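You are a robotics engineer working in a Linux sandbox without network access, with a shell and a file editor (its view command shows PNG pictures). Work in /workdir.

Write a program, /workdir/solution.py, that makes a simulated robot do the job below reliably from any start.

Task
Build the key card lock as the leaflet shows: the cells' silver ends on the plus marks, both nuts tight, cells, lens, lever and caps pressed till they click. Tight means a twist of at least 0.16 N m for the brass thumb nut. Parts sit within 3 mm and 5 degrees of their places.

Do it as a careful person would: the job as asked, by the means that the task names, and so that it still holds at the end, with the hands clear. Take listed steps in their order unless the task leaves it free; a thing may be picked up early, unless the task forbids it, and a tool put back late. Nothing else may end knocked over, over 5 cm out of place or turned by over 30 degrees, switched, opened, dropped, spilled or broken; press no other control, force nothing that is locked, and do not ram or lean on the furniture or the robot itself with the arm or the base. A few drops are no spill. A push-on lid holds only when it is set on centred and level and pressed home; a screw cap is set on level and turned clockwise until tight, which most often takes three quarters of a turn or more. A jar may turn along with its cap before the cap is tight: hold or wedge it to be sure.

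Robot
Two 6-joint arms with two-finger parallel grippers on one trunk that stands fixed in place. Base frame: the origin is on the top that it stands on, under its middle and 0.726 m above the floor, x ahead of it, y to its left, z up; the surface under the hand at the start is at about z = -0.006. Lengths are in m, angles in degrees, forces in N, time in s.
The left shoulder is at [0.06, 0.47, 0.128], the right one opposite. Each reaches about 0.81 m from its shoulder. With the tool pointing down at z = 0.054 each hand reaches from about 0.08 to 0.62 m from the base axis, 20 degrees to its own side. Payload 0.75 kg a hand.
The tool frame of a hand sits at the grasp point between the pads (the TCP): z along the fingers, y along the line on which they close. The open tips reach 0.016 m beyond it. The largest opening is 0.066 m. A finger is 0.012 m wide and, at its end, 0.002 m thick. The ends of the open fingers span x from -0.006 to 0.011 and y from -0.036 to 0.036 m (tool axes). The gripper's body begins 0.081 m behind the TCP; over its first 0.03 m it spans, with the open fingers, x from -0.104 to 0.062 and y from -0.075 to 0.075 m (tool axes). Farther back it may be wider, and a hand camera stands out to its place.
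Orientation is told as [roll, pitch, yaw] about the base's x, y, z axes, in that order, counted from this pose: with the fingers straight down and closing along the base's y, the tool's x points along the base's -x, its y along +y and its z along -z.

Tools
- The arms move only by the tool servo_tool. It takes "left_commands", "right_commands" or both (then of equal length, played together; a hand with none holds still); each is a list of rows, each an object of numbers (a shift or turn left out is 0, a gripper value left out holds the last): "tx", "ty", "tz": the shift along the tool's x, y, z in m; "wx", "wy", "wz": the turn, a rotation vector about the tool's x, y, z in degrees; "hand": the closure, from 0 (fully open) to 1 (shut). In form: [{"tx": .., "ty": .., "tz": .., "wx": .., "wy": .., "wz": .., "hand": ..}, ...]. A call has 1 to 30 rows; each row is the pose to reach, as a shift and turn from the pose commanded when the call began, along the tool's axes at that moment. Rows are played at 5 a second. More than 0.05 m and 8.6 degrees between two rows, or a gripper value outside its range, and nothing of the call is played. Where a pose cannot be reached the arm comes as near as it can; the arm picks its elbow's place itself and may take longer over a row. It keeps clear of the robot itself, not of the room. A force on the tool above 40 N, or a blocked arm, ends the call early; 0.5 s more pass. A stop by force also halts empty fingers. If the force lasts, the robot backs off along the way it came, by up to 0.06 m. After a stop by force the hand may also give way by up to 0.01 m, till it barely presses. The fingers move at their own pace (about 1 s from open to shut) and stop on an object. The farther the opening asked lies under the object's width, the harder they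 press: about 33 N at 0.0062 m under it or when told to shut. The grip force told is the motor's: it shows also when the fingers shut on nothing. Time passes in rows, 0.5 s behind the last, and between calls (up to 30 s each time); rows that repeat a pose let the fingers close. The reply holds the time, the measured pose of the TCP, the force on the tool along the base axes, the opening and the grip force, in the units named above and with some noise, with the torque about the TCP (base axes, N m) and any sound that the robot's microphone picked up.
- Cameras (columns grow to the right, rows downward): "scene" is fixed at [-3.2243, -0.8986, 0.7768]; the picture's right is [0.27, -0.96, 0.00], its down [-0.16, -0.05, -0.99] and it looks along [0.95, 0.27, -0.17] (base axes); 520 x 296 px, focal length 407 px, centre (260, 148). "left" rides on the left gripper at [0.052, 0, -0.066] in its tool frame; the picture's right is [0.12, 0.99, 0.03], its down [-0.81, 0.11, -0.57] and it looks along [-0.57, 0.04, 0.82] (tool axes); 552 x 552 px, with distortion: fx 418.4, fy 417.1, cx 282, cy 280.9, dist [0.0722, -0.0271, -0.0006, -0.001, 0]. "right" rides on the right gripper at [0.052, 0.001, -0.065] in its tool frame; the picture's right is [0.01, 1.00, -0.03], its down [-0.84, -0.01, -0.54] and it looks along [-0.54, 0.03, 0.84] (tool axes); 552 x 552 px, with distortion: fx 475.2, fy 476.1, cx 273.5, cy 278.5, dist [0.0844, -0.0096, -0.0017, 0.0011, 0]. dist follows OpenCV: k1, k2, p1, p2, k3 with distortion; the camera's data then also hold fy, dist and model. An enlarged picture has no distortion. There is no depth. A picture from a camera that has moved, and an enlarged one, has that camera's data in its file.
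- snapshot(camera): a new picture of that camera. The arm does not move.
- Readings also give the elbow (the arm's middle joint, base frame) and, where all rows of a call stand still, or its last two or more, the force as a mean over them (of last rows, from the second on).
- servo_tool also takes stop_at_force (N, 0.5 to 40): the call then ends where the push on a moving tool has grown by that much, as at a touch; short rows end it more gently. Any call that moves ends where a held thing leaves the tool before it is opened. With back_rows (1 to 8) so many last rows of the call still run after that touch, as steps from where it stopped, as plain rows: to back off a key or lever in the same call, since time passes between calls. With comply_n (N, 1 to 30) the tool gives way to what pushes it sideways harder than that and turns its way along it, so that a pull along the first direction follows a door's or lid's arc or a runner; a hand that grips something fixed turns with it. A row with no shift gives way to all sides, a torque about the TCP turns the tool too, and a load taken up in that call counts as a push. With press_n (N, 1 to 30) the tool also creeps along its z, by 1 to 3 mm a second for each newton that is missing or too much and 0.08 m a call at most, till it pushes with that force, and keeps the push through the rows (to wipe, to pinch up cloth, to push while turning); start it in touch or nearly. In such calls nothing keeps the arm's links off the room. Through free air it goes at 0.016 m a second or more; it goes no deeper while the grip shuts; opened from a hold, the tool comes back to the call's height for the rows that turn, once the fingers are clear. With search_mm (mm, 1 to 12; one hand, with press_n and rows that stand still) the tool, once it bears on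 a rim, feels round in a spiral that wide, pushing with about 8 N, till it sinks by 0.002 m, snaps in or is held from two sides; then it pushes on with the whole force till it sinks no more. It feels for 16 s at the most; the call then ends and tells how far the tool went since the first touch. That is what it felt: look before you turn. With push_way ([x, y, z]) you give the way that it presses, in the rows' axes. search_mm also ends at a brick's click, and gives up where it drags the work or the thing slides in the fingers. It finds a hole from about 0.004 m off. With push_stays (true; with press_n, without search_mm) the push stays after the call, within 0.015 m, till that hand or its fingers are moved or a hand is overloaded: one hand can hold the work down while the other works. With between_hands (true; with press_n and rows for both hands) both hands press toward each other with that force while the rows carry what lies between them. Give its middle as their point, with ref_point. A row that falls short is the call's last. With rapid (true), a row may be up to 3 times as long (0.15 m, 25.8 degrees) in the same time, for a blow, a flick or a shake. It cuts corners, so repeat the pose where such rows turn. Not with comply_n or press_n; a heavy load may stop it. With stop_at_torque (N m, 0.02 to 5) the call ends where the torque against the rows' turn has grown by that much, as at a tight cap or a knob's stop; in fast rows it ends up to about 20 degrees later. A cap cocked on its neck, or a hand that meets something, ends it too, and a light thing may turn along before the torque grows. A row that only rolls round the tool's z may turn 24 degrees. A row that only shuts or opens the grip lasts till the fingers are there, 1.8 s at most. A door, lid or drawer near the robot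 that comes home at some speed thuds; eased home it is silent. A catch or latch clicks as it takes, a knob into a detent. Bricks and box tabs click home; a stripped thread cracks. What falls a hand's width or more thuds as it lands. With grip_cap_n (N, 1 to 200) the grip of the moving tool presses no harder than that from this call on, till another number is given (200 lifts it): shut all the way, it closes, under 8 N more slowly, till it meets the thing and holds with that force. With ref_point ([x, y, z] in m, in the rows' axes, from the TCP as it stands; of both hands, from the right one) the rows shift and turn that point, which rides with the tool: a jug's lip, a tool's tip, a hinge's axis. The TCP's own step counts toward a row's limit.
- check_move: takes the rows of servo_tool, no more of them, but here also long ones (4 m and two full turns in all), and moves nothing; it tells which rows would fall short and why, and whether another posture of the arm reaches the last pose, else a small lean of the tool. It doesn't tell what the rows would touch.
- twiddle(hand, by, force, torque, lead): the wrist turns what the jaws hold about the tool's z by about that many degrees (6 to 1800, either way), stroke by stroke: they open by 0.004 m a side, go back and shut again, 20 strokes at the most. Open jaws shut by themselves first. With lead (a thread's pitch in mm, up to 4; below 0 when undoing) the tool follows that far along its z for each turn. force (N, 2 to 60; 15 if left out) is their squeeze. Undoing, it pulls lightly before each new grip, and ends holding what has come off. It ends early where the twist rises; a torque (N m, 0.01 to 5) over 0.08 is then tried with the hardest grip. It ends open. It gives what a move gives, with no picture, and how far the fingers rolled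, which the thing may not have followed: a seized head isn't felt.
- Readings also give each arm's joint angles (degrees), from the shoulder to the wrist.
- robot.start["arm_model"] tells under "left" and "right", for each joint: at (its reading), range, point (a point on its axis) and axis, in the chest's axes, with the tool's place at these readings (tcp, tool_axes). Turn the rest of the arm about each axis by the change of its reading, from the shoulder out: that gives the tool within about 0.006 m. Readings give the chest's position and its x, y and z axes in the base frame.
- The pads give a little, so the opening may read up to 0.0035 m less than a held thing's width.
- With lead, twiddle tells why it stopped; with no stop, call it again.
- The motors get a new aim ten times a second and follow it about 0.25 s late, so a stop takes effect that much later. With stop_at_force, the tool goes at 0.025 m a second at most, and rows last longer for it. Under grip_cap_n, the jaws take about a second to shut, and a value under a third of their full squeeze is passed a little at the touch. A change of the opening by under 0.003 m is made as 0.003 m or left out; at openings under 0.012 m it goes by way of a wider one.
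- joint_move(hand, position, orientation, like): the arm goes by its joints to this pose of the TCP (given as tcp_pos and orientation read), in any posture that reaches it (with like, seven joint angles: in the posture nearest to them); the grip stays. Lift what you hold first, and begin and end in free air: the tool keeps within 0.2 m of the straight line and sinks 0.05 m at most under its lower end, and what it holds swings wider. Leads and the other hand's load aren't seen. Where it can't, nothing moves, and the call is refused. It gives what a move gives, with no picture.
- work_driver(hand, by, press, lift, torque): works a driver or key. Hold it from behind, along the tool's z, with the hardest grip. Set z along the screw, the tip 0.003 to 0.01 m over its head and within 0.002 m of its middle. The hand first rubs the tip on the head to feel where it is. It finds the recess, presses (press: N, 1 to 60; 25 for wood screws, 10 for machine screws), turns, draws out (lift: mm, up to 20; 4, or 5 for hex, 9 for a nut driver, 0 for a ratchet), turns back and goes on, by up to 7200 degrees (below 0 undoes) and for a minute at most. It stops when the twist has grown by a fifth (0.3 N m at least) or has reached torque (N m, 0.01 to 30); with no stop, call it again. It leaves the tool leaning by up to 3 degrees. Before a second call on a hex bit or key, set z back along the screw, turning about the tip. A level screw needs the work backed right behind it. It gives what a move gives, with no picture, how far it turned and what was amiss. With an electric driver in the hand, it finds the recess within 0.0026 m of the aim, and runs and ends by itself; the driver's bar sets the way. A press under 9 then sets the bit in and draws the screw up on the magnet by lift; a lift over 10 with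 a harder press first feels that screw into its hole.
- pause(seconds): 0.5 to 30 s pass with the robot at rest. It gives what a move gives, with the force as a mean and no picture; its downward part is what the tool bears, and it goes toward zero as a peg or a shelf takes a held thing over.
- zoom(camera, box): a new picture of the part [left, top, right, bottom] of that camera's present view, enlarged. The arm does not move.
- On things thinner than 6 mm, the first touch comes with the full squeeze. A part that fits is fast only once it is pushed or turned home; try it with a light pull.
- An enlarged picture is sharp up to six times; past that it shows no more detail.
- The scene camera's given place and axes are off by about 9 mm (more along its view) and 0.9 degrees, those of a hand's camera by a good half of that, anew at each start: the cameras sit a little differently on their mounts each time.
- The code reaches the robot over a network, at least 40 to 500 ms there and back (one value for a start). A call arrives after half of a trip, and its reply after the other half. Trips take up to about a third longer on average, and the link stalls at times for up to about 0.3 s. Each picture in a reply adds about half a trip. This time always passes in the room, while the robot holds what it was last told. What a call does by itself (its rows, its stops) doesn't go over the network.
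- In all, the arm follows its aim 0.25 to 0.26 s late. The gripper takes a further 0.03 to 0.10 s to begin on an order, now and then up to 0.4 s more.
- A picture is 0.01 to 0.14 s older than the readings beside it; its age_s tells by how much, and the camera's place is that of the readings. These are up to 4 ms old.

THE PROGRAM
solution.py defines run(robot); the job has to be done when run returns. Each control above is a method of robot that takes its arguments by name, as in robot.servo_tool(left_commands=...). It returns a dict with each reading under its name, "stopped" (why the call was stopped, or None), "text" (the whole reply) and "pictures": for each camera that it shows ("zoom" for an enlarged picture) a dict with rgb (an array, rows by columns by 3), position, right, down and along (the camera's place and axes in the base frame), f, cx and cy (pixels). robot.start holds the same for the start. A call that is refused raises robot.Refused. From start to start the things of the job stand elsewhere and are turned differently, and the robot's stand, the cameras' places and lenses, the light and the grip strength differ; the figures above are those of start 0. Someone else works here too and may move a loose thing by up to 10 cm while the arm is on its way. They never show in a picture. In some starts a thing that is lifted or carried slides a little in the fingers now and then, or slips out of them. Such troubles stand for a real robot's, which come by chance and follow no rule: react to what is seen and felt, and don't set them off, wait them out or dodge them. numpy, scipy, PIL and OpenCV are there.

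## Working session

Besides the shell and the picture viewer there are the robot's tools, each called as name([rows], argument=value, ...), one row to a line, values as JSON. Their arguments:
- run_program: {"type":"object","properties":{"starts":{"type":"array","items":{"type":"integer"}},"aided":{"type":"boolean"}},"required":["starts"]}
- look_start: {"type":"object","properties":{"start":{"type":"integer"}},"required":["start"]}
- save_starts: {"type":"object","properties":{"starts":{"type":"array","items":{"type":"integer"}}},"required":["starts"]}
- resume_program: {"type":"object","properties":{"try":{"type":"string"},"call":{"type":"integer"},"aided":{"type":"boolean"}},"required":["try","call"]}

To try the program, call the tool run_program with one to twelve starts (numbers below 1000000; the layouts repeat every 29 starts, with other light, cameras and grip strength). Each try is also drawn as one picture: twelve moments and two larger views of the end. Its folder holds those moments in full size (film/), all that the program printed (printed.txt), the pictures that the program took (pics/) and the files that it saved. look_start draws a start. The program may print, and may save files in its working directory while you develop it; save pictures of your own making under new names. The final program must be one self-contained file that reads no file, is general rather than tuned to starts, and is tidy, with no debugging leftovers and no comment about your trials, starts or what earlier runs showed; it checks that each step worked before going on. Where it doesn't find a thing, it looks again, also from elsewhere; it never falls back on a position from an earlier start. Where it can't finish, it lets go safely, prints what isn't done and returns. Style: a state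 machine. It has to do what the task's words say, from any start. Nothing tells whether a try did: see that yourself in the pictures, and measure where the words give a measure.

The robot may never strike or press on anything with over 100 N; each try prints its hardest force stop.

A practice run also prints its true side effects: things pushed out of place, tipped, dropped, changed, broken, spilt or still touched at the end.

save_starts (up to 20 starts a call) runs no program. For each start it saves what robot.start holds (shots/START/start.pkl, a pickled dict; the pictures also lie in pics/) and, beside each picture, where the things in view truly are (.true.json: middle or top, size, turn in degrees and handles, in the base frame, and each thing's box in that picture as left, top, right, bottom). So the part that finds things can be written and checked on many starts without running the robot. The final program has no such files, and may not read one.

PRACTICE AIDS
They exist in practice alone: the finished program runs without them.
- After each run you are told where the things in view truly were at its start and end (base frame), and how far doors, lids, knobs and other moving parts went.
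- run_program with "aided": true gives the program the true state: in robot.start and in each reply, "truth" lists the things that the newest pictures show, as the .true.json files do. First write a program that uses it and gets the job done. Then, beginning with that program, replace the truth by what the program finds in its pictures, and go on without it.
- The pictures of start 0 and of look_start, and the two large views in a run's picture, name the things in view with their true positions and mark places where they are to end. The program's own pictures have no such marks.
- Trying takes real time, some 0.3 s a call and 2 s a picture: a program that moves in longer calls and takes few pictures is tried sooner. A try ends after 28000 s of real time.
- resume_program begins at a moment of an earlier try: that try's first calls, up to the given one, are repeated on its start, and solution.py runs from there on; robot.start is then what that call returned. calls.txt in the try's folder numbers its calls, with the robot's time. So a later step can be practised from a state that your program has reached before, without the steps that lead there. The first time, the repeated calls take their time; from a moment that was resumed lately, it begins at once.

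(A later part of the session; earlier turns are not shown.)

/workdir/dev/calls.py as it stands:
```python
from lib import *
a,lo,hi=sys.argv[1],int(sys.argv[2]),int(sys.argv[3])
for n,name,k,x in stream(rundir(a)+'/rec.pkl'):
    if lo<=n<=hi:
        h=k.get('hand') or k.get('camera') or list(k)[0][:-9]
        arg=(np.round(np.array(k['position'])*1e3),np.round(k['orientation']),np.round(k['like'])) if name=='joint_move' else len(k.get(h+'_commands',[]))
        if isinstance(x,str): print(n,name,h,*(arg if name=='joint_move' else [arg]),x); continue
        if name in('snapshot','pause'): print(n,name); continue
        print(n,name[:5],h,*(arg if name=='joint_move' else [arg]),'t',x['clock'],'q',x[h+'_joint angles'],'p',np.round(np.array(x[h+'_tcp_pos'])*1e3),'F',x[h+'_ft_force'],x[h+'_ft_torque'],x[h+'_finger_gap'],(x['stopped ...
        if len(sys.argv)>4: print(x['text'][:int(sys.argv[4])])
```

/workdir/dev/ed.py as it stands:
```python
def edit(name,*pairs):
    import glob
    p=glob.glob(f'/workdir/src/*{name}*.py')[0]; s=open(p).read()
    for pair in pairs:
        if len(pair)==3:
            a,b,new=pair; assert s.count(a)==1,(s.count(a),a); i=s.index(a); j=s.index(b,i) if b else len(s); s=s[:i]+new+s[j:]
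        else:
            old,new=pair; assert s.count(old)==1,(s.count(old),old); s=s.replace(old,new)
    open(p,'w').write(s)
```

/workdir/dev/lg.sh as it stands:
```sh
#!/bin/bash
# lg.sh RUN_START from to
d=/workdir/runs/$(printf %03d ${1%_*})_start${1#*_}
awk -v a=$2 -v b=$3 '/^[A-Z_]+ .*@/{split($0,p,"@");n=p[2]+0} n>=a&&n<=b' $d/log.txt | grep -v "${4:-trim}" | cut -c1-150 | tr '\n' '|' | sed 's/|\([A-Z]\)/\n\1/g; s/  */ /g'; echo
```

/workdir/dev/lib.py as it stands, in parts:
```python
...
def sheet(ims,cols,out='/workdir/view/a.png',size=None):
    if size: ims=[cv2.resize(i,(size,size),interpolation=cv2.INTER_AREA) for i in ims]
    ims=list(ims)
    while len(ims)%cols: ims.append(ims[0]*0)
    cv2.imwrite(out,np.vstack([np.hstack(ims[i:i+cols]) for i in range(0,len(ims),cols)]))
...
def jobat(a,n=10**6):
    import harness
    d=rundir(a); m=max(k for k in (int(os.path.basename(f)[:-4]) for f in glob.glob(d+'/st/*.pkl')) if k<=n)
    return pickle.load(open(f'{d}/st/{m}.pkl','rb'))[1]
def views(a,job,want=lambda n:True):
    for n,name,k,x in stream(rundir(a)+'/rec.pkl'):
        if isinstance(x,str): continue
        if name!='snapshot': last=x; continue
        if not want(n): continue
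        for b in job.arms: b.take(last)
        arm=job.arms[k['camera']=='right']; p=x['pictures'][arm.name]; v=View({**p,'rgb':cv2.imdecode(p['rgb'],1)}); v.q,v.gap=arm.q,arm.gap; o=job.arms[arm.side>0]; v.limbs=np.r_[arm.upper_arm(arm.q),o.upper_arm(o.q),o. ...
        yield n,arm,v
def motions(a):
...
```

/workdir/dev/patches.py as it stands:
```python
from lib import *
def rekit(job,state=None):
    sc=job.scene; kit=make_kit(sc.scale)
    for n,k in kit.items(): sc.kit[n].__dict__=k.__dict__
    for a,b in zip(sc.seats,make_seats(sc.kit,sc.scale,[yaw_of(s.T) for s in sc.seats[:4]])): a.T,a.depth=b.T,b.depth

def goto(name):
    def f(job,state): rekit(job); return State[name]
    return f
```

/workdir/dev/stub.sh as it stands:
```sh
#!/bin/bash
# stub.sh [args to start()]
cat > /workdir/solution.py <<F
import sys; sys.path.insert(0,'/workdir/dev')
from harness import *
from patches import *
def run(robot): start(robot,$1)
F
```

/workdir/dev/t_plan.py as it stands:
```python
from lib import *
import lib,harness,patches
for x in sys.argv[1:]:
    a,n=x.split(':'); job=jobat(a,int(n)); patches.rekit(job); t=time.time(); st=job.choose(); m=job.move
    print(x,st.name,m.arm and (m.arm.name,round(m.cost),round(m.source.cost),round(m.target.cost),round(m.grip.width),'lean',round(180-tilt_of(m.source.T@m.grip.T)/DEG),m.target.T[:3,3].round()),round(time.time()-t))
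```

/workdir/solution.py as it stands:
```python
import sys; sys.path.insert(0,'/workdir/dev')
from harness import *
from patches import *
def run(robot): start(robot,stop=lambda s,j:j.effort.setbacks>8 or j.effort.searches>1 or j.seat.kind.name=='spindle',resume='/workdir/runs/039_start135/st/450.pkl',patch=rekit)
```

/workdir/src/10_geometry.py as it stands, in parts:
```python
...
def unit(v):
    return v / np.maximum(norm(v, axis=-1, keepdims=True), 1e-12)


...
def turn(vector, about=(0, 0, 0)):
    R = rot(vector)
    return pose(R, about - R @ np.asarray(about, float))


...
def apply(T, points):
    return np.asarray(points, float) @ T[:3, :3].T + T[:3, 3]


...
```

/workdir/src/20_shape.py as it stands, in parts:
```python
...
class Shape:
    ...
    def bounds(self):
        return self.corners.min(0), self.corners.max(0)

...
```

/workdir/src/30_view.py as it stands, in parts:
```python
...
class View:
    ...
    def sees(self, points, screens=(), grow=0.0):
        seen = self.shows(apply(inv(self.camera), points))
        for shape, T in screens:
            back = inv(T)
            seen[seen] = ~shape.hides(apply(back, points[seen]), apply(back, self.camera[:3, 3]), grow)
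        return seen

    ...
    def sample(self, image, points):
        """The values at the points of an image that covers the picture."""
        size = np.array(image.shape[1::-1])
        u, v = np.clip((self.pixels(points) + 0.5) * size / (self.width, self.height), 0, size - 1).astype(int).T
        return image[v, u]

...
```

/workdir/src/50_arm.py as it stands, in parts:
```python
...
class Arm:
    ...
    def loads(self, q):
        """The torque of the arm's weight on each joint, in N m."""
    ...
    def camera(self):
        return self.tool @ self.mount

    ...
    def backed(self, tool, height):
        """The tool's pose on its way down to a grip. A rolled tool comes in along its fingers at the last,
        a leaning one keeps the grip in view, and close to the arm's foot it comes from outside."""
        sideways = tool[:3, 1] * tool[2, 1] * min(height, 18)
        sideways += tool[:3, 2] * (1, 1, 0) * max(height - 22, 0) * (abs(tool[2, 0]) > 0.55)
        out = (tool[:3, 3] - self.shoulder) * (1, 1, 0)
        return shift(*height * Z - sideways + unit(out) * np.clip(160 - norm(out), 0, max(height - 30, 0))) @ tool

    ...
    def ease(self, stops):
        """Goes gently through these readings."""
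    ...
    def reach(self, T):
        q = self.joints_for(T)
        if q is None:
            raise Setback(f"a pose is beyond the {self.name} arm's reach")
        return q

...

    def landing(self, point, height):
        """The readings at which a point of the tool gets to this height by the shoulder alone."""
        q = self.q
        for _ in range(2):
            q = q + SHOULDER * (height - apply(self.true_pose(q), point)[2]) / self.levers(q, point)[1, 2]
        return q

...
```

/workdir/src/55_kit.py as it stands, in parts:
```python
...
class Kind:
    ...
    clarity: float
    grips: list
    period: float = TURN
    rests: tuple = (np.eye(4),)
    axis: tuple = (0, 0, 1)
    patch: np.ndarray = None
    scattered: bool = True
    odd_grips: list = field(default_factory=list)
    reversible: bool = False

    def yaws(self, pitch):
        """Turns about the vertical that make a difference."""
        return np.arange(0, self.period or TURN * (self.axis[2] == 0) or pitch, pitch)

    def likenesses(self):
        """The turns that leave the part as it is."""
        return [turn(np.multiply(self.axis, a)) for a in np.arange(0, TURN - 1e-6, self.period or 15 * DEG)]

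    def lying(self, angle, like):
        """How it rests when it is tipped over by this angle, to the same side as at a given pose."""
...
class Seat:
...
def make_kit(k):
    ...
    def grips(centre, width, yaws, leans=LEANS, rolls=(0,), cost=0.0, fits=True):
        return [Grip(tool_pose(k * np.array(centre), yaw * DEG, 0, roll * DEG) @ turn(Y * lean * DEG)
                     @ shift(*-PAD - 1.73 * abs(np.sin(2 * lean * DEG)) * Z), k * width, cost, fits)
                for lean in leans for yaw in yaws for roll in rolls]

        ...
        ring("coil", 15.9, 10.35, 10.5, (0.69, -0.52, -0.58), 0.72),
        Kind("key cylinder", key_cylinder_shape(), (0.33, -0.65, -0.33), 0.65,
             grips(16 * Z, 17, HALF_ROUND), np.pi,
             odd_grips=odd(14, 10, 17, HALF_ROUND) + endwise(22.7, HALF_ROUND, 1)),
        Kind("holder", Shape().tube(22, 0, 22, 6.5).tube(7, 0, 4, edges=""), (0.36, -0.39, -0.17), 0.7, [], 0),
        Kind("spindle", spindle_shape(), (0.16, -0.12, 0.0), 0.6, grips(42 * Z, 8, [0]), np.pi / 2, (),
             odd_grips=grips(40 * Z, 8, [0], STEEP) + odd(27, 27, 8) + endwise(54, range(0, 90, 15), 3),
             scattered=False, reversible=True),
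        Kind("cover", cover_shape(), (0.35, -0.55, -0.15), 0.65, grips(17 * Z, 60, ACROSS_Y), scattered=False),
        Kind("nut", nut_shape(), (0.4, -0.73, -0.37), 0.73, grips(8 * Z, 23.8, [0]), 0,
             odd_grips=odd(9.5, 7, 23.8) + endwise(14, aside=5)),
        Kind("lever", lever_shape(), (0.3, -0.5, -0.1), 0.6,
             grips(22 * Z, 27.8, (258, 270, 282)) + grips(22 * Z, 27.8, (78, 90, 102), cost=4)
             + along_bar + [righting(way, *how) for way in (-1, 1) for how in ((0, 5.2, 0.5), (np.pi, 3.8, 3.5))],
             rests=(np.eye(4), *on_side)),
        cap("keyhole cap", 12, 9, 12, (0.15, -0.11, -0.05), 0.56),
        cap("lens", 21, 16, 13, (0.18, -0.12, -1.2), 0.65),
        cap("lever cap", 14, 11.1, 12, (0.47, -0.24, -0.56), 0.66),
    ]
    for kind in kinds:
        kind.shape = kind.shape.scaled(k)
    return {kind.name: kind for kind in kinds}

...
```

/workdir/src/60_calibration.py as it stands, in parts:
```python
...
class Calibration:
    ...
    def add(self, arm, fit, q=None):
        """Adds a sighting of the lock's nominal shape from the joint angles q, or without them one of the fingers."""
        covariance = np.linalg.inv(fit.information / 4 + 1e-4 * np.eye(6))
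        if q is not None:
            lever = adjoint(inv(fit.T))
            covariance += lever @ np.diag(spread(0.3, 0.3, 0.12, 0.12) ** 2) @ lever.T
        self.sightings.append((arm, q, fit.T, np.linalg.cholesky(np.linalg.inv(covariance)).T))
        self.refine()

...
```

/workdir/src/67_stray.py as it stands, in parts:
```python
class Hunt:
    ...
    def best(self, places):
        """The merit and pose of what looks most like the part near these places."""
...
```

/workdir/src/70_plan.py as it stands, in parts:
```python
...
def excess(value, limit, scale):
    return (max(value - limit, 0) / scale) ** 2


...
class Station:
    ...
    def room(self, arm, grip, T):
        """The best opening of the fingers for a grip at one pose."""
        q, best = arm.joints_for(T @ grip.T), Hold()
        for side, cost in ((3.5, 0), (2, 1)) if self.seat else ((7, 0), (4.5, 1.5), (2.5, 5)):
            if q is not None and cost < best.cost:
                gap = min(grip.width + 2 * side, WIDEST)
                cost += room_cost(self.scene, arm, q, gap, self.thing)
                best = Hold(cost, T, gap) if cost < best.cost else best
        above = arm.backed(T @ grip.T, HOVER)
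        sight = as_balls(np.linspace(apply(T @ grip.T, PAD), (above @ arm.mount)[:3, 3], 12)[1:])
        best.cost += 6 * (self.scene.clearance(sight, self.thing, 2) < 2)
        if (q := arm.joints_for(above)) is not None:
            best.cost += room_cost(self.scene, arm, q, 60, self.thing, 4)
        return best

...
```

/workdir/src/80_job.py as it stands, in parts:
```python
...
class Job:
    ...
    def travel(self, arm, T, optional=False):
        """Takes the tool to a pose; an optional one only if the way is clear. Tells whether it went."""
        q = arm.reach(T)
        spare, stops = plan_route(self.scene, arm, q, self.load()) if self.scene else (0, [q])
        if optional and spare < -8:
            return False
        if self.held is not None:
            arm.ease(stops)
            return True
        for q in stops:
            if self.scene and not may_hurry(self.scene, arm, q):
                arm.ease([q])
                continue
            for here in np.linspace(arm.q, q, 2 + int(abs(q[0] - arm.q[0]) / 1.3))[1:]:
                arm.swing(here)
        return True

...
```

```bash
cd /workdir/dev; ./lg.sh 39_136 436 470 "trim\|  #" | cut -c1-330; python calls.py 39_136 449 456 420;  ./stub.sh "stop=lambda s,j:j.effort.setbacks>8 or j.effort.searches>1 or j.seat.kind.name=='cover',resume='/workdir/runs/039_start131/st/400.pkl',patch=rekit"
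```

```text
CHOOSE spindle @436 t=811| plan cover right cost 2 (2,0) gaps 66,66 from [459. -42.] to seat lean 1
SIGHT cover @436 t=811| route 0 7| off 1.02 6.01| located 0.52 0.69 [-0.77 -0.09 -1.36] [0.19 0.01 -0.03]
INSPECT cover @440 t=817| route 0 7| off 0.56 8.33| seen cover 0.73 [-1.09 1.23 0.25 -0.28 0.22 0.15]
PICK cover @442 t=819| close 0.70 [-0.15 -0.2 -0.41 0.07 -0.12 0.05]| off 2.77 3.53| glided [0.22 -0.89 0.95]| landed [-0.62 -0.4 -0.71]| gripped 59.80 60.07 [0.4 0.71 1.11 -0.26 -0.08 -0.08] [-5.1 -5.4 -0.3]| held 0.57 59.80 [-0.05 -0. 0.23 0.09 -0.12 -0.02]
CARRY cover @451 t=832| route 1 5.82
SETBACK the right arm stopped: stopped in row 7 (right hand): the arm was blocked; the commanded pose is now the measured one
RECOVER cover @452 t=835| held 0.57 59.80 [-0.93 -0.05 0.64 0.13 5.61 0.1 ]
CARRY cover @455 t=838| route 1 5.82
SETBACK the right arm stopped: stopped in row 6 (right hand): the arm was blocked; the commanded pose is now the measured one
RECOVER cover @456 t=841| held 0.54 59.80 [-1.68 -0.04 0.83 -0.11 8.87 -0.33]
CARRY cover @459 t=844
SET_DOWN cover @459 t=844| route 0 2.19| off 7.74 9.58| held 0.54 59.80 [-1.75 -0.04 0.87 -0.47 8.67 -0.27]| down [-1.23 0.09 0.58 0.29 -0.26 0.19] [-5.9 -7.8 4.2]
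CHOOSE cover @466 t=855| plan cover right cost 2 (1,1) gaps 66,66 from [460. -41.] to seat lean 10
SIGHT cover @466 t=855| route 0 7| off 2.11 5.88| located 0.52 0.63 [-0.59 0.29 -0.57] [0.17 -0.18 -0.04]
INSPECT cover @470 t=864| route 0 7| off 0.00 7.75| seen cover 0.70 [2.87 -0.88 0.24 -0.04 -0.23 -0.11]|
449 servo right 3 t 830.8 q [47.3, 56.9, 0.0, 35.8, -0.6, 86.9, 131.9] p [458. -41.  28.] F [-5.1, -5.4, -0.3] [0.02, -0.1, 0.04] 0.0598  
clock: 830.8
left_tcp_pos: [0.2425, 0.4359, 0.2312]
left_orientation: [-2.7, 2.4, 1.8]
left_ft_force: [2.9, -0.9, 1.3]
left_mean force: [1.95, -0.8, 0.82]
left_ft_torque: [-0.02, -0.09, -0.03]
left_finger_gap: 0.0236
left_gripper_force: 0.1
left_joint angles: [7.3, -31.8, 0.0, 118.7, 3.1, 95.1, 9.4]
left_elbow: [-0.0471, 0.4842, 0.414]
right_tcp_pos: [0.4579, -0.0414, 0.0282]
right_orientation: [0.7, -0.2, -84.6]
rig
450 servo right 5 t 832.5 q [47.4, 58.1, 0.0, 25.4, -0.6, 96.8, 131.9] p [457. -42.  71.] F [-6.3, -6.9, -4.9] [0.05, -0.07, 0.03] 0.0598  
clock: 832.5
left_tcp_pos: [0.2425, 0.4359, 0.2312]
left_orientation: [-2.7, 2.4, 1.8]
left_ft_force: [3.2, -0.6, 0.8]
left_ft_torque: [-0.05, -0.09, 0.03]
left_finger_gap: 0.0236
left_gripper_force: 0.0
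left_joint angles: [7.3, -31.8, 0.0, 118.7, 3.1, 95.1, 9.4]
left_elbow: [-0.0471, 0.4842, 0.414]
right_tcp_pos: [0.4567, -0.0425, 0.0709]
right_orientation: [0.2, -0.7, -84.7]
right_ft_force: [-6.3, -6.9, -4.9]
right
451 snapshot
452 servo right 21 t 835.0 q [50.5, 58.1, 0.0, 31.2, -0.7, 97.0, 135.3] p [421. -37.  41.] F [-6.2, -6.6, -4.3] [0.08, -0.01, 0.0] 0.0598 stopped in row 7 (right hand): the arm was blocked; the comm 
clock: 835.0
left_tcp_pos: [0.2424, 0.4358, 0.2312]
left_orientation: [-2.7, 2.4, 1.8]
left_ft_force: [0.0, -0.8, 0.4]
left_ft_torque: [-0.01, 0.08, -0.01]
left_finger_gap: 0.0236
left_gripper_force: 0.1
left_joint angles: [7.3, -31.8, 0.0, 118.7, 3.1, 95.1, 9.4]
left_elbow: [-0.0471, 0.4842, 0.414]
right_tcp_pos: [0.421, -0.0366, 0.0407]
right_orientation: [-3.9, -5.1, -84.8]
right_ft_force: [-6.2, -6.6, -4.3]
right
453 servo right 3 t 836.3 q [50.5, 58.2, 0.0, 31.2, -0.7, 97.0, 135.3] p [421. -37.  41.] F [-6.2, -7.5, -4.1] [0.07, -0.04, -0.02] 0.0598  
clock: 836.3
left_tcp_pos: [0.2424, 0.4358, 0.2312]
left_orientation: [-2.7, 2.4, 1.8]
left_ft_force: [0.9, 1.0, 1.3]
left_mean force: [0.26, -0.26, 0.68]
left_ft_torque: [0.02, 0.08, -0.02]
left_finger_gap: 0.0236
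left_gripper_force: 0.1
left_joint angles: [7.3, -31.8, 0.0, 118.7, 3.1, 95.1, 9.4]
left_elbow: [-0.0471, 0.4842, 0.414]
right_tcp_pos: [0.4211, -0.0366, 0.0408]
right_orientation: [-3.9, -5.1, -84.8]
righ
454 servo right 4 t 837.9 q [50.5, 58.7, 0.0, 25.9, -0.7, 102.0, 135.3] p [420. -37.  63.] F [-6.4, -7.1, -3.7] [0.07, -0.04, 0.01] 0.0598  
clock: 837.9
left_tcp_pos: [0.2424, 0.4358, 0.2312]
left_orientation: [-2.7, 2.4, 1.8]
left_ft_force: [0.0, -0.2, 0.8]
left_ft_torque: [-0.01, 0.1, -0.02]
left_finger_gap: 0.0236
left_gripper_force: 0.0
left_joint angles: [7.3, -31.8, 0.0, 118.7, 3.1, 95.1, 9.4]
left_elbow: [-0.0471, 0.4842, 0.414]
right_tcp_pos: [0.4204, -0.0374, 0.0632]
right_orientation: [-4.1, -5.2, -84.8]
right_ft_force: [-6.4, -7.1, -3.7]
right
455 snapshot
456 servo right 20 t 840.9 q [53.1, 58.2, 0.0, 33.0, -1.9, 100.7, 136.9] p [393. -38.  34.] F [-2.5, -5.1, -3.6] [0.09, -0.11, 0.02] 0.0598 stopped in row 6 (right hand): the arm was blocked; the comm 
clock: 840.9
left_tcp_pos: [0.2424, 0.4358, 0.2312]
left_orientation: [-2.7, 2.4, 1.8]
left_ft_force: [0.0, -0.3, -0.2]
left_ft_torque: [-0.02, 0.08, -0.01]
left_finger_gap: 0.0236
left_gripper_force: 0.2
left_joint angles: [7.3, -31.8, 0.0, 118.7, 3.1, 95.1, 9.4]
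left_elbow: [-0.0471, 0.4842, 0.414]
right_tcp_pos: [0.3926, -0.0378, 0.0338]
right_orientation: [-6.8, -10.0, -83.4]
right_ft_force: [-2.5, -5.1, -3.6]
ri
```

resume_program(try="039_start131", call=400, aided=true)

```text
start 131: the program ran to its end; ended at 702 s after 33 calls; force stops 0; side effects: none; picture: runs/041_start131/film.png
truly, at the start (base frame, m): circuit board middle [0.514, 0.337, 0.006], turned -139.0 degrees; lock motor middle [0.546, -0.281, 0.008], turned 17.0 degrees; spring ring middle [0.228, -0.416, 0.004], turned -130.0 degrees; square spindle middle [0.331, -0.216, 0.03], turned -64.0 degrees; key cylinder middle [0.258, -0.201, 0.01], turned 13.0 degrees; lock cover middle [0.424, 0.116, 0.016], turned 87.0 degrees; orange lock cell middle [0.542, 0.419, 0.005], turned -18.0 degrees; reader lens middle [0.359, 0.42, 0.005], turned 49.0 degrees; door lever middle [0.409, -0.168, 0.018], turned -180.0 degrees; lever cap middle [0.398, -0.279, 0.004], turned -180.0 degrees; wooden spindle holder middle [0.331, -0.216, 0.009], turned -81.0 degrees; card lock leaflet middle [0.607, 0.051, 0.127], turned -88.0 degrees; carton of spare cells middle [0.497, 0.589, 0.03], turned -104.0 degrees
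truly, at the end (base frame, m): circuit board middle [0.285, 0.041, 0.044], turned -93.0 degrees; reader coil middle [0.285, 0.042, 0.043], turned -13.0 degrees; lock motor middle [0.283, -0.004, 0.042], turned -91.0 degrees; lever hub middle [0.283, -0.041, 0.041], turned -91.0 degrees; spring ring middle [0.283, -0.047, 0.044], turned 126.0 degrees; square spindle middle [0.283, -0.047, 0.06], turned -91.0 degrees; key cylinder middle [0.282, -0.088, 0.044], turned -92.0 degrees; lock cover middle [0.424, 0.116, 0.016], turned 87.0 degrees; orange lock cell middle [0.27, 0.102, 0.043], turned -91.0 degrees; orange lock cell middle [0.271, 0.161, 0.042], turned -91.0 degrees; orange lock cell middle [0.303, 0.101, 0.042], turned -91.0 degrees; brass thumb nut middle [0.217, -0.036, 0.005], turned 97.0 degrees; reader lens middle [0.359, 0.42, 0.005], turned 49.0 degrees; door lever middle [0.409, -0.168, 0.018], turned -180.0 degrees; wooden spindle holder middle [0.329, -0.217, 0.009], turned -79.0 degrees; carton of spare cells middle [0.497, 0.589, 0.03], turned -104.0 degrees
sim 702 real 51 cpu 5
```

```bash
cd /workdir/dev; cat > t_tmp.py <<'EOF'
from lib import *
rows=[]
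for d in sorted(glob.glob('/workdir/runs/03[0-9]_start*')):
    if not os.path.exists(d+'/rec.pkl') or not glob.glob(d+'/st/*.pkl'): continue
    a=os.path.basename(d).replace('start','')
    try:
        for n,arm,q0,aims,x in motions(a):
            if aims[-1][1]<q0[1]-3*DEG and arm.loads(q0)[1]>7.6 or x['stopped'] and 'blocked' in x['stopped']:
                rows.append((arm.loads(q0)[1],a,n,arm.name,round(arm.gap),round(arm.squeeze),(q0[1:3]/DEG).round(),round((aims[-1][1]-q0[1])/DEG,1),round((arm.q[1]-q0[1])/DEG,1),len(aims),(x['stopped'] or '')[:20]))
    except Exception as e: pass
rows.sort(key=first,reverse=True)
for r in rows[:25]: print('%.2f'%r[0],*r[1:])
print('cover')
for r in [r for r in rows if 56<r[4]<63 and r[5]>10][:15]: print('%.2f'%r[0],*r[1:])
print('stopped')
for r in [r for r in rows if r[-1]]: print('%.2f'%r[0],*r[1:])
EOF
python t_tmp.py
```

```text
10.16 034_120 389 left 37 27 [57. 26.] -9.8 -6.6 5 
10.14 031_107 373 left 16 33 [57. 27.] -11.9 -8.7 6 
10.14 034_120 339 left 37 27 [56. 27.] -8.9 -5.6 5 
10.13 035_120 529 left 36 25 [56. 28.] -9.4 -6.1 5 
10.13 035_120 494 left 37 27 [56. 28.] -8.4 -5.1 5 
10.09 035_117 473 left 24 33 [61. 35.] -4.5 -2.1 7 
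10.09 033_117 494 left 38 0 [61. 26.] -3.8 -1.3 5 
10.08 033_117 498 left 24 33 [61. 36.] -4.6 -1.3 6 
10.06 033_117 500 left 24 33 [60. 29.] -48.2 -45.6 31 
10.06 031_111 422 left 37 29 [58. 32.] -4.7 -2.1 5 
10.05 035_117 475 left 24 33 [59. 30.] -42.3 -39.7 31 
10.01 034_109 292 left 25 0 [61. 22.] -59.0 -56.9 31 
9.99 039_136 329 left 39 33 [57. 23.] -10.5 -7.3 5 
9.98 035_117 183 right 21 0 [60. 20.] -59.5 -57.4 31 
9.98 033_113 323 left 38 33 [56. 26.] -9.2 -5.9 5 
9.98 034_122 198 right 13 31 [57. 25.] -11.6 -8.8 6 
9.95 034_117 178 right 21 0 [58. 25.] -59.6 -57.6 31 
9.95 035_117 169 right 13 33 [58. 24.] -3.3 -0.6 5 
9.93 033_117 199 right 13 33 [57. 25.] -7.1 -3.8 5 
9.92 034_117 171 right 13 33 [57. 33.] -3.7 -0.5 5 
9.92 033_115 171 right 12 32 [57. 33.] -4.2 -1.7 5 
9.91 039_131 204 right 13 30 [58. 22.] -6.7 -3.5 5 
9.91 031_107 314 left 40 33 [55. 27.] -9.4 -6.6 5 
9.90 034_120 397 left 37 26 [51. 44.] -3.2 -0.4 5 
9.90 033_117 207 right 13 33 [56. 33.] -5.6 -2.7 5 
cover
9.68 039_136 462 right 60 33 [58. 27.] -48.5 -0.9 5 
9.65 039_136 452 right 60 33 [58. 25.] -28.7 0.1 22 stopped in row 7 (ri
9.65 039_136 463 right 60 33 [57. 35.] -45.1 -0.1 5 
9.64 033_113 441 left 57 32 [57. 26.] -9.5 -8.7 16 
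9.60 039_136 456 right 60 33 [59. 26.] -42.4 -0.5 21 stopped in row 6 (ri
9.59 039_136 454 right 60 33 [58. 31.] -29.3 0.5 5 
9.59 039_136 453 right 60 33 [58. 31.] -28.8 0.0 4 
9.57 034_121 430 left 58 34 [52. 47.] -4.5 -0.8 7 
9.56 034_121 432 left 58 33 [51. 41.] -25.7 -25.1 22 
9.52 039_136 460 right 60 33 [59. 28.] -50.3 -0.3 6 
9.52 039_136 458 right 60 33 [58. 33.] -42.3 0.4 5 
9.52 039_136 457 right 60 33 [58. 33.] -42.0 0.0 4 
9.51 035_125 424 right 57 26 [54. 45.] -4.6 -0.8 6 
9.49 035_125 426 right 57 26 [53. 39.] -30.9 -27.6 24 
9.42 039_136 478 right 60 33 [50. 51.] -4.7 -0.9 6 
stopped
9.65 039_136 452 right 60 33 [58. 25.] -28.7 0.1 22 stopped in row 7 (ri
9.60 039_136 456 right 60 33 [59. 26.] -42.4 -0.5 21 stopped in row 6 (ri
8.60 039_135 433 right 0 26 [38. 63.] -20.0 -13.3 31 stopped in row 24 (r
```

```bash
cd /workdir/dev; cat > t_tmp2.py <<'EOF'
from ed import edit
edit('55_kit',('''    reversible: bool = False

''','''    reversible: bool = False
    weight: float = 0.0

'''),('''grips(17 * Z, 60, ACROSS_Y), scattered=False),''','''grips(17 * Z, 60, ACROSS_Y), scattered=False, weight=2),'''),
('''rests=(np.eye(4), *on_side)),''','''rests=(np.eye(4), *on_side), weight=1),'''))
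edit('70_plan',('''        above = arm.backed(T @ grip.T, HOVER)
''','''        if q is not None:
            best.cost += excess(arm.loads(q)[1] + self.thing.kind.weight * norm(T[:2, 3] - arm.shoulder[:2]) / 1e3, 10.1, 0.2)
        above = arm.backed(T @ grip.T, HOVER)
'''))
edit('50_arm',('''    def landing(self, point, height):''','''    def heave(self):
        """Lifts a stretched arm by the shoulder alone, so that a load too heavy for it shows before the elbow bends."""
        if self.loads(self.q)[1] > 9.2:
            self.ease([self.q - 5 * DEG * SHOULDER])

    def landing(self, point, height):'''))
edit('80_job',('''        q = arm.reach(T)
        spare, stops''','''        q = arm.reach(T)
        if self.held is not None and self.move.thing.kind.weight and q[1] < arm.q[1] - 8 * DEG:
            arm.heave()
        spare, stops'''))
EOF
python t_tmp2.py; python t_plan.py 39_136:436 39_131:2000 34_121:421; ./stub.sh "stop=lambda s,j:j.effort.setbacks>8 or j.effort.searches>1 or j.seat.kind.name=='nut',resume='/workdir/runs/039_start136/st/451.pkl',patch=rekit"
```

```text
39_136:436 SIGHT ('right', 5, 4, 1, 60, 'lean', 10, array([308., -28.,  30.])) 0
39_131:2000 HUNT None 0
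34_121:421 SIGHT ('left', 6, 3, 3, 59, 'lean', 20, array([282.,  14.,  24.])) 0
```

resume_program(try="039_start136", call=451, aided=true)

```text
start 136: the program ran to its end; ended at 880 s after 26 calls; force stops 0; side effects: none; picture: runs/042_start136/film.png
truly, at the start (base frame, m): circuit board middle [0.047, 0.262, 0.007], turned 21.0 degrees; reader coil middle [0.408, -0.395, 0.005], turned 78.0 degrees; lock motor middle [0.389, 0.347, 0.009], turned -142.0 degrees; lever hub middle [0.279, 0.243, 0.008], turned 2.0 degrees; spring ring middle [0.376, 0.234, 0.005], turned -147.0 degrees; square spindle middle [0.308, -0.289, 0.03], turned -157.0 degrees; key cylinder middle [0.215, 0.217, 0.011], turned -170.0 degrees; lock cover middle [0.459, -0.041, 0.017], turned -82.0 degrees; orange lock cell middle [0.224, -0.395, 0.006], turned 98.0 degrees; orange lock cell middle [0.103, 0.034, 0.006], turned -32.0 degrees; orange lock cell middle [0.384, -0.299, 0.006], turned 26.0 degrees; orange lock cell middle [0.401, -0.507, 0.006], turned 35.0 degrees; brass thumb nut middle [0.193, 0.253, 0.006], turned 116.0 degrees; brass thumb nut middle [0.196, -0.148, 0.006], turned 23.0 degrees; reader lens middle [0.47, -0.352, 0.006], turned -159.0 degrees; keyhole cap middle [0.159, -0.027, 0.005], turned 57.0 degrees
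truly, at the end (base frame, m): lever hub middle [0.318, -0.104, 0.041], turned -81.0 degrees; square spindle middle [0.319, -0.11, 0.059], turned 99.0 degrees; key cylinder middle [0.325, -0.149, 0.044], turned -81.0 degrees; lock cover middle [0.307, -0.028, 0.047], turned -82.0 degrees; brass thumb nut middle [0.193, 0.253, 0.006], turned 116.0 degrees; brass thumb nut middle [0.196, -0.148, 0.006], turned 23.0 degrees; reader lens middle [0.47, -0.352, 0.006], turned -159.0 degrees; keyhole cap middle [0.159, -0.027, 0.005], turned 57.0 degrees; door lever middle [0.068, -0.245, 0.011], turned -179.0 degrees; lever cap middle [0.291, -0.384, 0.005], turned -57.0 degrees; wooden spindle holder middle [0.306, -0.29, 0.01], turned -81.0 degrees; carton of spare cells middle [0.521, 0.518, 0.028], turned -120.0 degrees; card lock leaflet middle [0.641, -0.016, 0.127], turned -83.0 degrees
sim 879 real 50 cpu 6
```

```bash
cd /workdir/dev; ./lg.sh 42_136 0 100 "trim\|  #" | cut -c1-250; python calls.py 42_136 1 6 0
```

```text
CARRY cover @0 t=0| off 9.53 10.58| route 1 3.05| off 5.08 7.73| held 0.58 59.80 [-0.11 -0. 0.35 0.16 0.01 -0.05]
LINE_UP cover @3 t=839| held 0.56 59.80 [-0.11 -0. 0.34 0.1 0.01 -0.04]
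PUSH cover @7 t=845| push 2.00 [-0.17 -0.21 28.75] [-0.44 0.19 0.06] [-0.1 -1.1 -2.7] 59.80| push 2.00 [-0.64 -0.92 22.29] [-0.36 0.14 0.07] [0. 0.2 -1.9] 59.80| push 2.00 [-1.03 -0.86 12.78] [-0.24 0.28 -0.08] [1. 1.8 -1.8] 59.80| push 2.00 [-0.97 -
CHECK cover @14 t=856| route 0 7| off 1.19 3.03| route 0 7| off 1.40 4.01| route 0 7| off 0.73 3.50| located 0.68 0.72 [-0.26 -0.34 -0.74] [0.03 -0. -0.02]| measured 0.69 [0.32 0.36 1.7 1.99 -0.12 -0.12]| located 0.70 0.69 [0.73 -1.43 1.42] [0. -0.04
CHOOSE cover @26 t=879| plan nut left cost 1 (0,1) gaps 38,31 from [197. 255.] to seat lean 0
INSPECT nut @26 t=879|
1 servo right 5 t 834.7 q [47.4, 54.1, 0.0, 24.7, -0.7, 97.1, 131.9] p [459. -40. 114.] F [7.2, 7.3, -2.6] [-0.04, 0.06, -0.01] 0.0598  

2 servo right 18 t 839.1 q [60.8, 31.7, 0.0, 63.6, -0.7, 85.0, 144.8] p [309. -29. 125.] F [3.6, 6.2, -2.9] [-0.05, 0.02, 0.04] 0.0598  

3 snapshot
4 servo right 4 t 841.1 q [61.3, 32.6, 0.0, 68.9, -1.1, 78.6, 145.0] p [306. -29.  89.] F [0.0, 0.0, -2.3] [-0.08, 0.04, -0.01] 0.0598  

5 snapshot
6 servo right 7 t 843.5 q [61.3, 32.6, 0.0, 69.0, -1.2, 78.3, 145.0] p [307. -28.  89.] F [-1.7, -3.9, -4.0] [0.04, -0.05, -0.02] 0.0598  
```

```bash
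cd /workdir/dev; cat > t_tmp2.py <<'EOF'
from ed import edit
edit('50_arm',('def heave(self):','def heave(self, weight):'),('if self.loads(self.q)[1] > 9.2:','if self.loads(self.q)[1] + 0.55 * weight > 9.8:'))
edit('80_job',('''self.held is not None and self.move.thing.kind.weight and q[1] < arm.q[1] - 8 * DEG:
            arm.heave()''','''self.held is not None and q[1] < arm.q[1] - 8 * DEG:
            arm.heave(self.move.thing.kind.weight)'''))
EOF
python t_tmp2.py; cat > t_tmp.py <<'EOF'
from lib import *
ims=[]
for a in ['39_%d'%s for s in range(129,137)]+['35_%d'%s for s in (117,120,124,125)]:
    job=jobat(a); S,T=job.scene.fixtures[-1]; F=T@turn(X*60*DEG); k=S.bounds[1][0]/207
    x,y=np.meshgrid(np.linspace(-205,205,500),np.linspace(298,0,364)); P=apply(F,k*np.c_[x.ravel(),y.ravel(),0*x.ravel()]); best=(0,)
    for n,arm,v in views(a,job,lambda n:n<130):
        s=v.sees(P[::50]).mean()+.1*abs(unit(v.camera[:3,3]-P.mean(0))@F[:3,2])
        if s>best[0]: best=(s,v)
    ims.append(best[1].sample(best[1].rgb,P).reshape(364,500,3)[...,::-1])
sheet(ims,4)
EOF
python t_tmp.py
```

```text
(no output)
```

View /workdir/view/a.png

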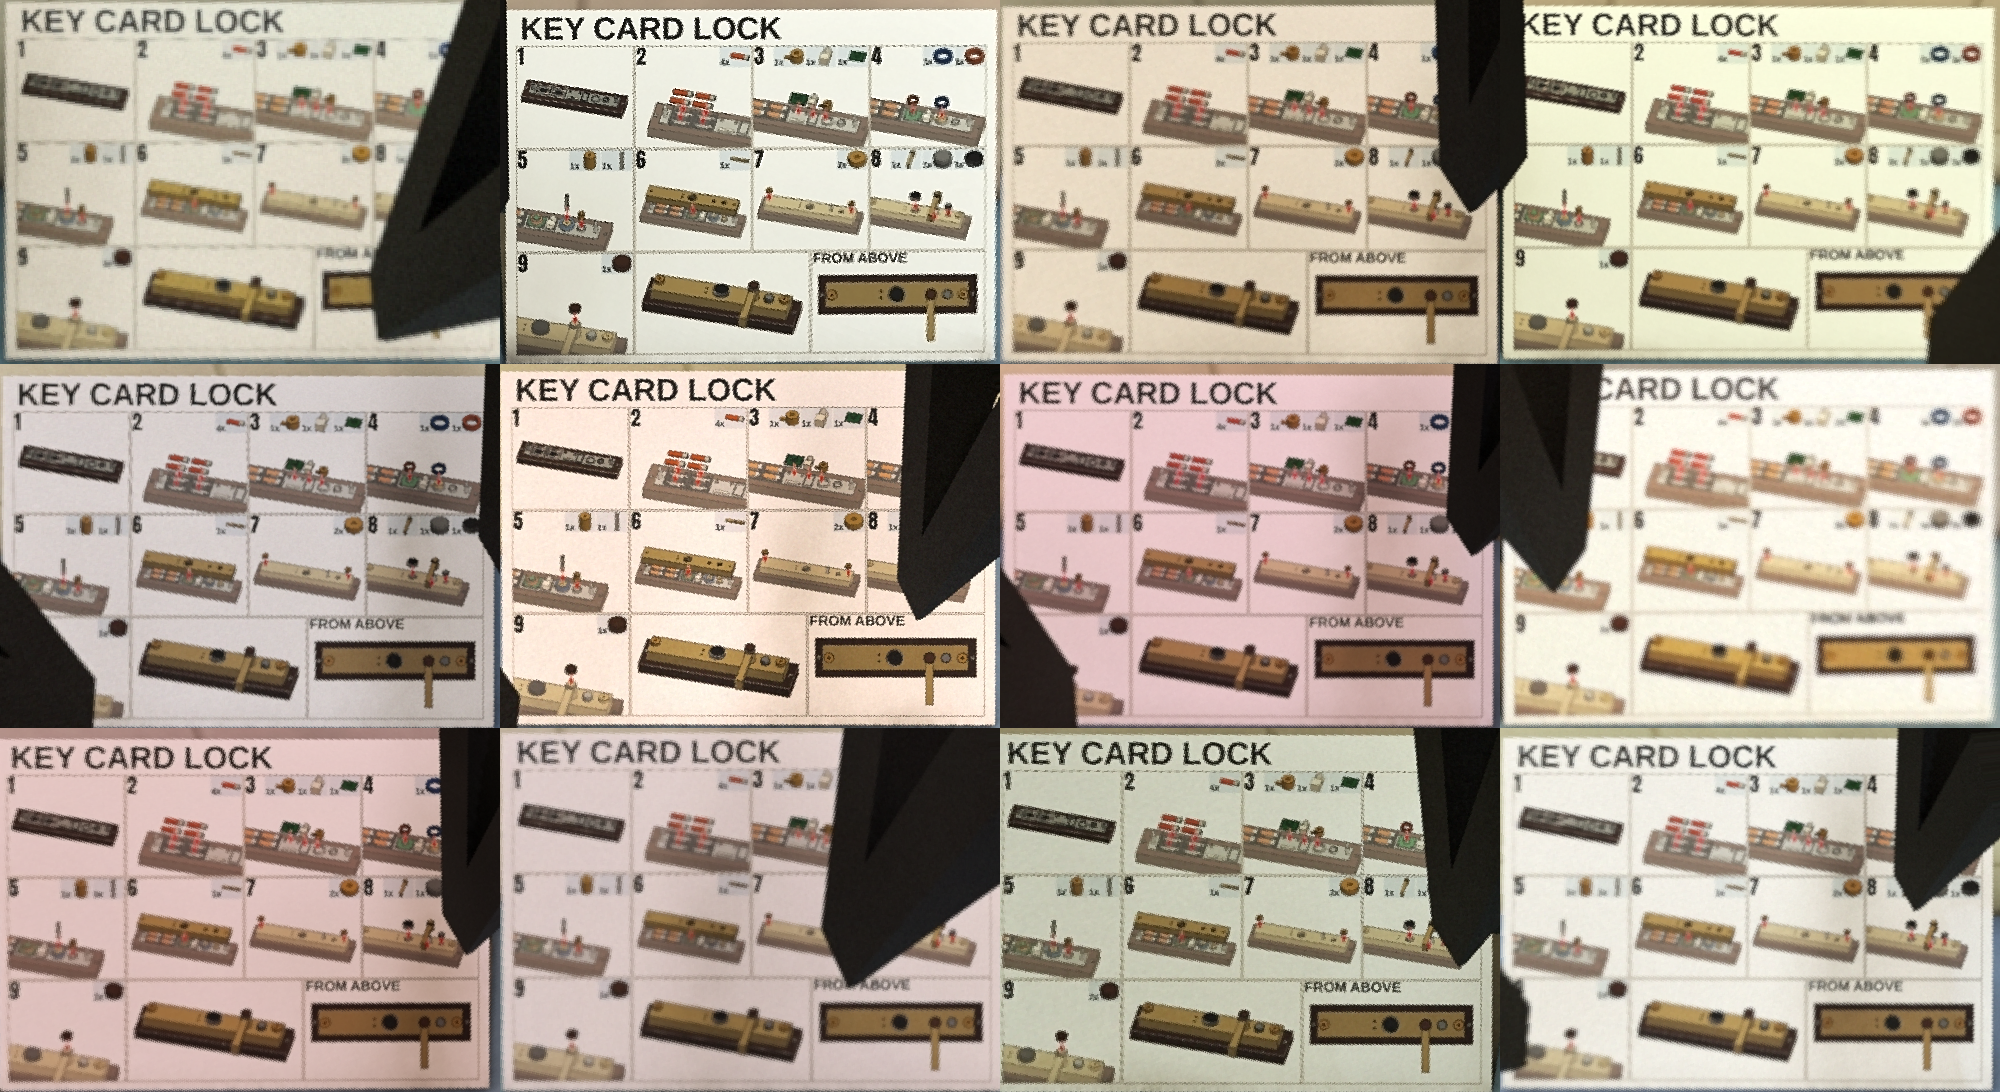

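```bash
cd /workdir/runs; ls -d 03*_start1* | wc -l; for d in 03*_start1*; do [ -f $d/log.txt ] && awk -v d=$d '/^[A-Z_]+ .*@/{s=$0} /SETBACK.*(left the tool|slipped)/{print d, s}' $d/log.txt; done | cut -c1-70; ls ../dev | xargs; cat ../dev/digest.py ../dev/audit.py; df -h /workdir | tail -1
```

```text
44
030_start100 SET_DOWN nut @0 t=0
031_start105 SET_DOWN nut @623 t=1137
031_start111 CARRY cover @531 t=773
031_start111 CARRY cover @552 t=803
033_start115 PICK key cylinder @365 t=722
033_start116 TIGHTEN nut @586 t=1110
035_start120 PICK hub @220 t=365
035_start120 PICK hub @312 t=723
035_start125 PICK nut @548 t=1036
035_start125 CARRY lens @769 t=1523
035_start125 SET_DOWN lens @875 t=1821
035_start128 CARRY key cylinder @382 t=729
035_start128 PICK lever @698 t=1419
039_start131 PICK spindle @391 t=642
039_start135 CARRY key cylinder @432 t=853
__pycache__ an13.py an_fine.py an_fine2.py an_glide.py an_k.py an_trim.py audit.py b_cover.py b_lever.py body1.py body2.py body3.py build.py calls.py clicks.py col2.py collect13.py colours.py crops.py digest.py drops.py e.py e1.py e2.py e3.py e4.py ed.py errmodel.py errmodel2.py exp_body.py exp_drop.py explib.py first_views.py fit_cover.py fit_fing.py fit_leaf.py fit_lock.py fit_lock2.py fit_parts.py harness.py jm.py kin.py lg.sh lib.py mosaic.py old_lock.py overview.py partdata.py patches.py q.py sheet.py show.py showpart.py stats.py stub.sh t_all.sh t_clear.py t_first.py t_held.py t_hunt.py t_leaf.py t_leaf2.py t_lev.py t_miss.py t_odd.py t_plan.py t_probe.py t_probe2.py t_ref.py t_route.py t_scan.py t_smoke.py t_table.py t_tmp.py t_tmp2.py t_wall.py things.py tile.py tr.py v1.py
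import sys,glob,re,collections
for r in sys.argv[1:]:
    for f in sorted(glob.glob(f'/workdir/runs/{int(r):03d}_*/log.txt')):
        ev=[]; st=None; cnt=collections.Counter(); prev=None
        for l in open(f):
            m=re.match(r'([A-Z_]+) (.*) @(\d+)',l)
            if m:
                prev,st=st,m
                if m[1] in('SEARCH','HUNT','SET_DOWN','PRESS','REGRIP') or prev and (prev[1],m[1]) in(('PUSH','LINE_UP'),('CHECK','CHECK'),('CHECK','TIGHTEN')):
                    key=f'{m[1].lower()} {m[2]}'
                    if not cnt[key]: ev.append((key,m[3]))
                    cnt[key]+=1
            elif l.startswith('SETBACK'): ev.append(('!'+st[1].lower()+': '+re.sub(r'the |stopped \(.*?\): |; the comm.*','',l[8:].strip())[:60],st[3]))
            elif 'SOUND' in l and re.search('thud|crack',l): ev.append(('!'+l.strip()[:50],st[3]))
            elif 'Traceback' in l: ev.append(('!CRASH',st[3]))
            elif l.startswith('   route') and float(l.split()[2])<-3: ev.append((f'route{float(l.split()[2]):.0f}',st[3]))
            elif l.startswith('  sits'):
                x=[float(a) for a in re.findall(r'-?\d+\.\d*',l)]; a,b=(sum(v*v for v in x[i:i+3])**.5 for i in(1,4))
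                if x[0]<.4 or a>2.3 or b>3.5: ev.append((f'sits {st[2]} {x[0]} {a:.1f}mm {b:.1f}deg',st[3]))
        print(f.split('/')[3][9:],st[1],st[2],'|','; '.join(f"{k}{' x%d'%cnt[k] if cnt[k]>1 else ''} @{n}" for k,n in ev))
"""True final error of every part (mm, deg) in the lock's frame, from aided runs."""
from lib import *
import harness
NAMES={'circuit board':'board','reader coil':'coil','lock motor':'motor','lever hub':'hub','spring ring':'spring ring','key cylinder':'key cylinder','lock cover':'cover','orange lock cell':'cell','brass thumb nut':'nut','reader lens':'lens','keyhole cap':'keyhole cap','door lever':'lever','square spindle':'spindle','lever cap':'lever cap'}
for r in sys.argv[1:]:
  for d in sorted(glob.glob(f'/workdir/runs/{int(r):03d}_*')):
    a=f"{r}_{d.split('start')[1]}"; sc=jobat(a).scene; last={}
    for n,name,k,x in stream(d+'/rec.pkl'):
        if name!='snapshot' or isinstance(x,str): continue
        for it in x.get('truth',[]):
            for i,s in enumerate(sc.seats):
                if NAMES.get(it['name'])==s.kind.name and s.done and norm(1e3*np.array(it['centre'])-apply(sc.lock@s.T,np.mean(s.kind.shape.bounds,0)))<15: last[i]=(n,it)
    if len(last)<4: continue
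    P=np.array([apply(sc.seats[i].T,np.mean(sc.seats[i].kind.shape.bounds,0)) for i in last]); Q=np.array([it['centre'] for _,it in last.values()])*1e3
    w=np.array([sc.seats[i].kind.name!='lever' for i in last]); p,q=P[w]-P[w].mean(0),Q[w]-Q[w].mean(0)
    yaw=np.arctan2((p[:,0]*q[:,1]-p[:,1]*q[:,0]).sum(),(p[:,:2]*q[:,:2]).sum()); E=(Q-Q[w].mean(0))@rot(Z*yaw)-(P-P[w].mean(0)); out=[]
    for (i,(n,it)),e in zip(last.items(),E):
        s=sc.seats[i]; per=s.kind.period or (TURN if s.kind.name=='cell' else 0); dy=wrap(it['yaw']*DEG-yaw-yaw_of(s.T),per)/DEG if per else 0
        tilt=it['tilt'] if s.kind.name!='cell' else 0
        if norm(e)>1.6 or abs(dy)>2 or tilt>1: out.append(f"{s.kind.name} {e.round(1)} yaw {dy:.0f} tilt {tilt}")
    print(a,len(last),'|','; '.join(out))
/dev/vda        252G   18G   64G  22% /
```

```bash
cd /workdir/dev; cat exp_drop.py drops.py t_odd.py
```

```text
from harness import *
def run(robot):
    def patch(job,state):
        for f in (job.find_lock,job.calibrate,job.survey): f()
        sc=job.scene; rng=np.random.default_rng(int(abs(sc.lock[0,3])*100)); onlock=rng.random()<.4; out=open('drops.pkl','wb'); rec=job.robot
        names={'hub':'lever hub','motor':'lock motor','board':'circuit board','spring ring':'spring ring','coil':'reader coil','key cylinder':'key cylinder','spindle':'square spindle','nut':'brass thumb nut','keyhole cap':'keyhole cap','lens':'reader lens','lever cap':'lever cap','lever':'door lever'}
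        for name in ['keyhole cap','lens','lever cap','nut','hub','motor','board','spring ring','coil','key cylinder','nut','spindle','lever']:
            try:
                th=[t for t in sc.named(name) if not t.perched and t.sure or name=='spindle'][0]; job.seat=next(s for s in sc.seats if s.kind is th.kind)
                st=Station(sc,th,th.T); job.move=best_move(job.arms,st,st)
                job.inspect(); job.pick(); arm=job.arm
                for _ in range(300):
                    p=apply(sc.lock,(rng.uniform(-160,160),rng.uniform(-20,20),rng.uniform(50,80))) if onlock else th.place+(*rng.normal(0,15,2),rng.uniform(60,140))
                    T=tool_pose(p,rng.uniform(-3,3),(rng.uniform(-15,15) if onlock else rng.choice([-1,1])*rng.uniform(40,120))*DEG); q=arm.joints_for(T)
                    if q is not None and posture_cost(arm,T)<40 and room_cost(sc,arm,q,66,margin=10)<1: break
                job.travel(arm,T); job.held=None; arm.fingers(66); rec.pause(seconds=2); place=p*(1,1,0)
                for d in (380,480):
                    job.look_at(place,d); tr=[t for t in rec.truth if t['name']==names[name]]
                    if tr: break
                tr=min(tr,key=lambda t:norm(np.array(t['centre'])*1e3-place)); place=np.array(tr['centre'])*1e3; V=[];ns=[]
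                for k in range(4):
                    v=job.look_at(place+(*rng.normal(0,8,2),0),170,0,V)
                    if v: V.append(v); ns.append(rec.n)
                tr=min([t for t in rec.truth if t['name']==names[name]]+[tr],key=lambda t:norm(np.array(t['centre'])*1e3-place)//30)
                lib.note('DROP',name,p,tr,ns); pickle.dump((name,tr,ns,job),out); out.flush()
                T=shift(*place-8*Z); sc.things.append(Thing(T,sc.kit['lens'],{sc.kit['lens']:(.9,T)},perched=True))
            except Exception as e:
                lib.note('FAIL',name,repr(e)); job.held=None; job.arm.fingers(66); job.arm.rise(40)
        return State.FINISH
    start(robot,patch=patch)
from lib import *
import harness
def drops(runs=('28_0','28_1','28_2','28_3','28_4','28_5'),want=lambda name:True):
    for a in runs:
        D=[d for d in stream(rundir(a)+'/drops.pkl') if want(d[0])]
        if not D: continue
        need={n for d in D for n in d[2]}; it=views(a,D[-1][3],lambda n:n in need)
        for name,tr,ns,job in D:
            V=[next(it)[2] for n in ns]; yield a,name,tr,ns,job,V
def crop(v,p,size=30,out=120):
    c=apply(inv(v.camera),p); u=v.project(c); r=size*v.focal[0]/c[2]
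    M=np.array([[-2*r/out,0,u[0]+r],[0,-2*r/out,u[1]+r]]); return cv2.warpAffine((255*(v.rgb[...,::-1]/255)**.75).astype(np.uint8),M,(out,out),flags=cv2.WARP_INVERSE_MAP|cv2.INTER_CUBIC),M
if __name__=='__main__':
    ims=[]
    for a,name,tr,ns,job,V in drops():
        im=crop(V[0],np.array(tr['centre'])*1e3,70 if name=='lever' else 32)[0]; cv2.putText(im,f"{a[3:]}:{ns[0]} {tr.get('tilt')}",(2,12),0,.4,(0,255,255),1); ims.append((name,im))
    sheet([i for _,i in sorted(ims,key=first)],12)
from lib import *
from patches import *
a='23_102'; rng=np.random.default_rng(1); seen=set()
for l in open(rundir(a)+'/log.txt'):
    if not l.startswith('INSPECT'): continue
    name=l[8:l.index(' @')]
    if name in seen or name in('cell','cover','lever') or sys.argv[1:] and name not in sys.argv[1:]: continue
    seen.add(name); job=jobat(a,int(l.split('@')[1].split()[0])); rekit(job); sc=job.scene; th=job.move.thing; k=th.kind; th.perched=True; p=th.place.copy()
    for tilt in (90,180)[:2-k.reversible]:
        R=pose(rot(Z*rng.uniform(0,6))@rot(Y*tilt*DEG)); th.T=shift(*p[:2],sc.table-apply(R,k.shape.points)[:,2].min())@R
        t0=time.time(); m=plan_move(sc,job.arms,th,job.seat,14)
        print(name,tilt,p[:2].round(),'%.0f'%m.cost,*(['%.0f %.0f'%(m.source.cost,m.target.cost),'seat' if m.seat else 'tilt %.0f'%(tilt_of(m.target.T)/DEG),'lean %.0f %.0f'%tuple(180-tilt_of(h.T@m.grip.T)/DEG for h in(m.source,m.target))] if m.arm else []),'%.0fs'%(time.time()-t0),flush=True)
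```

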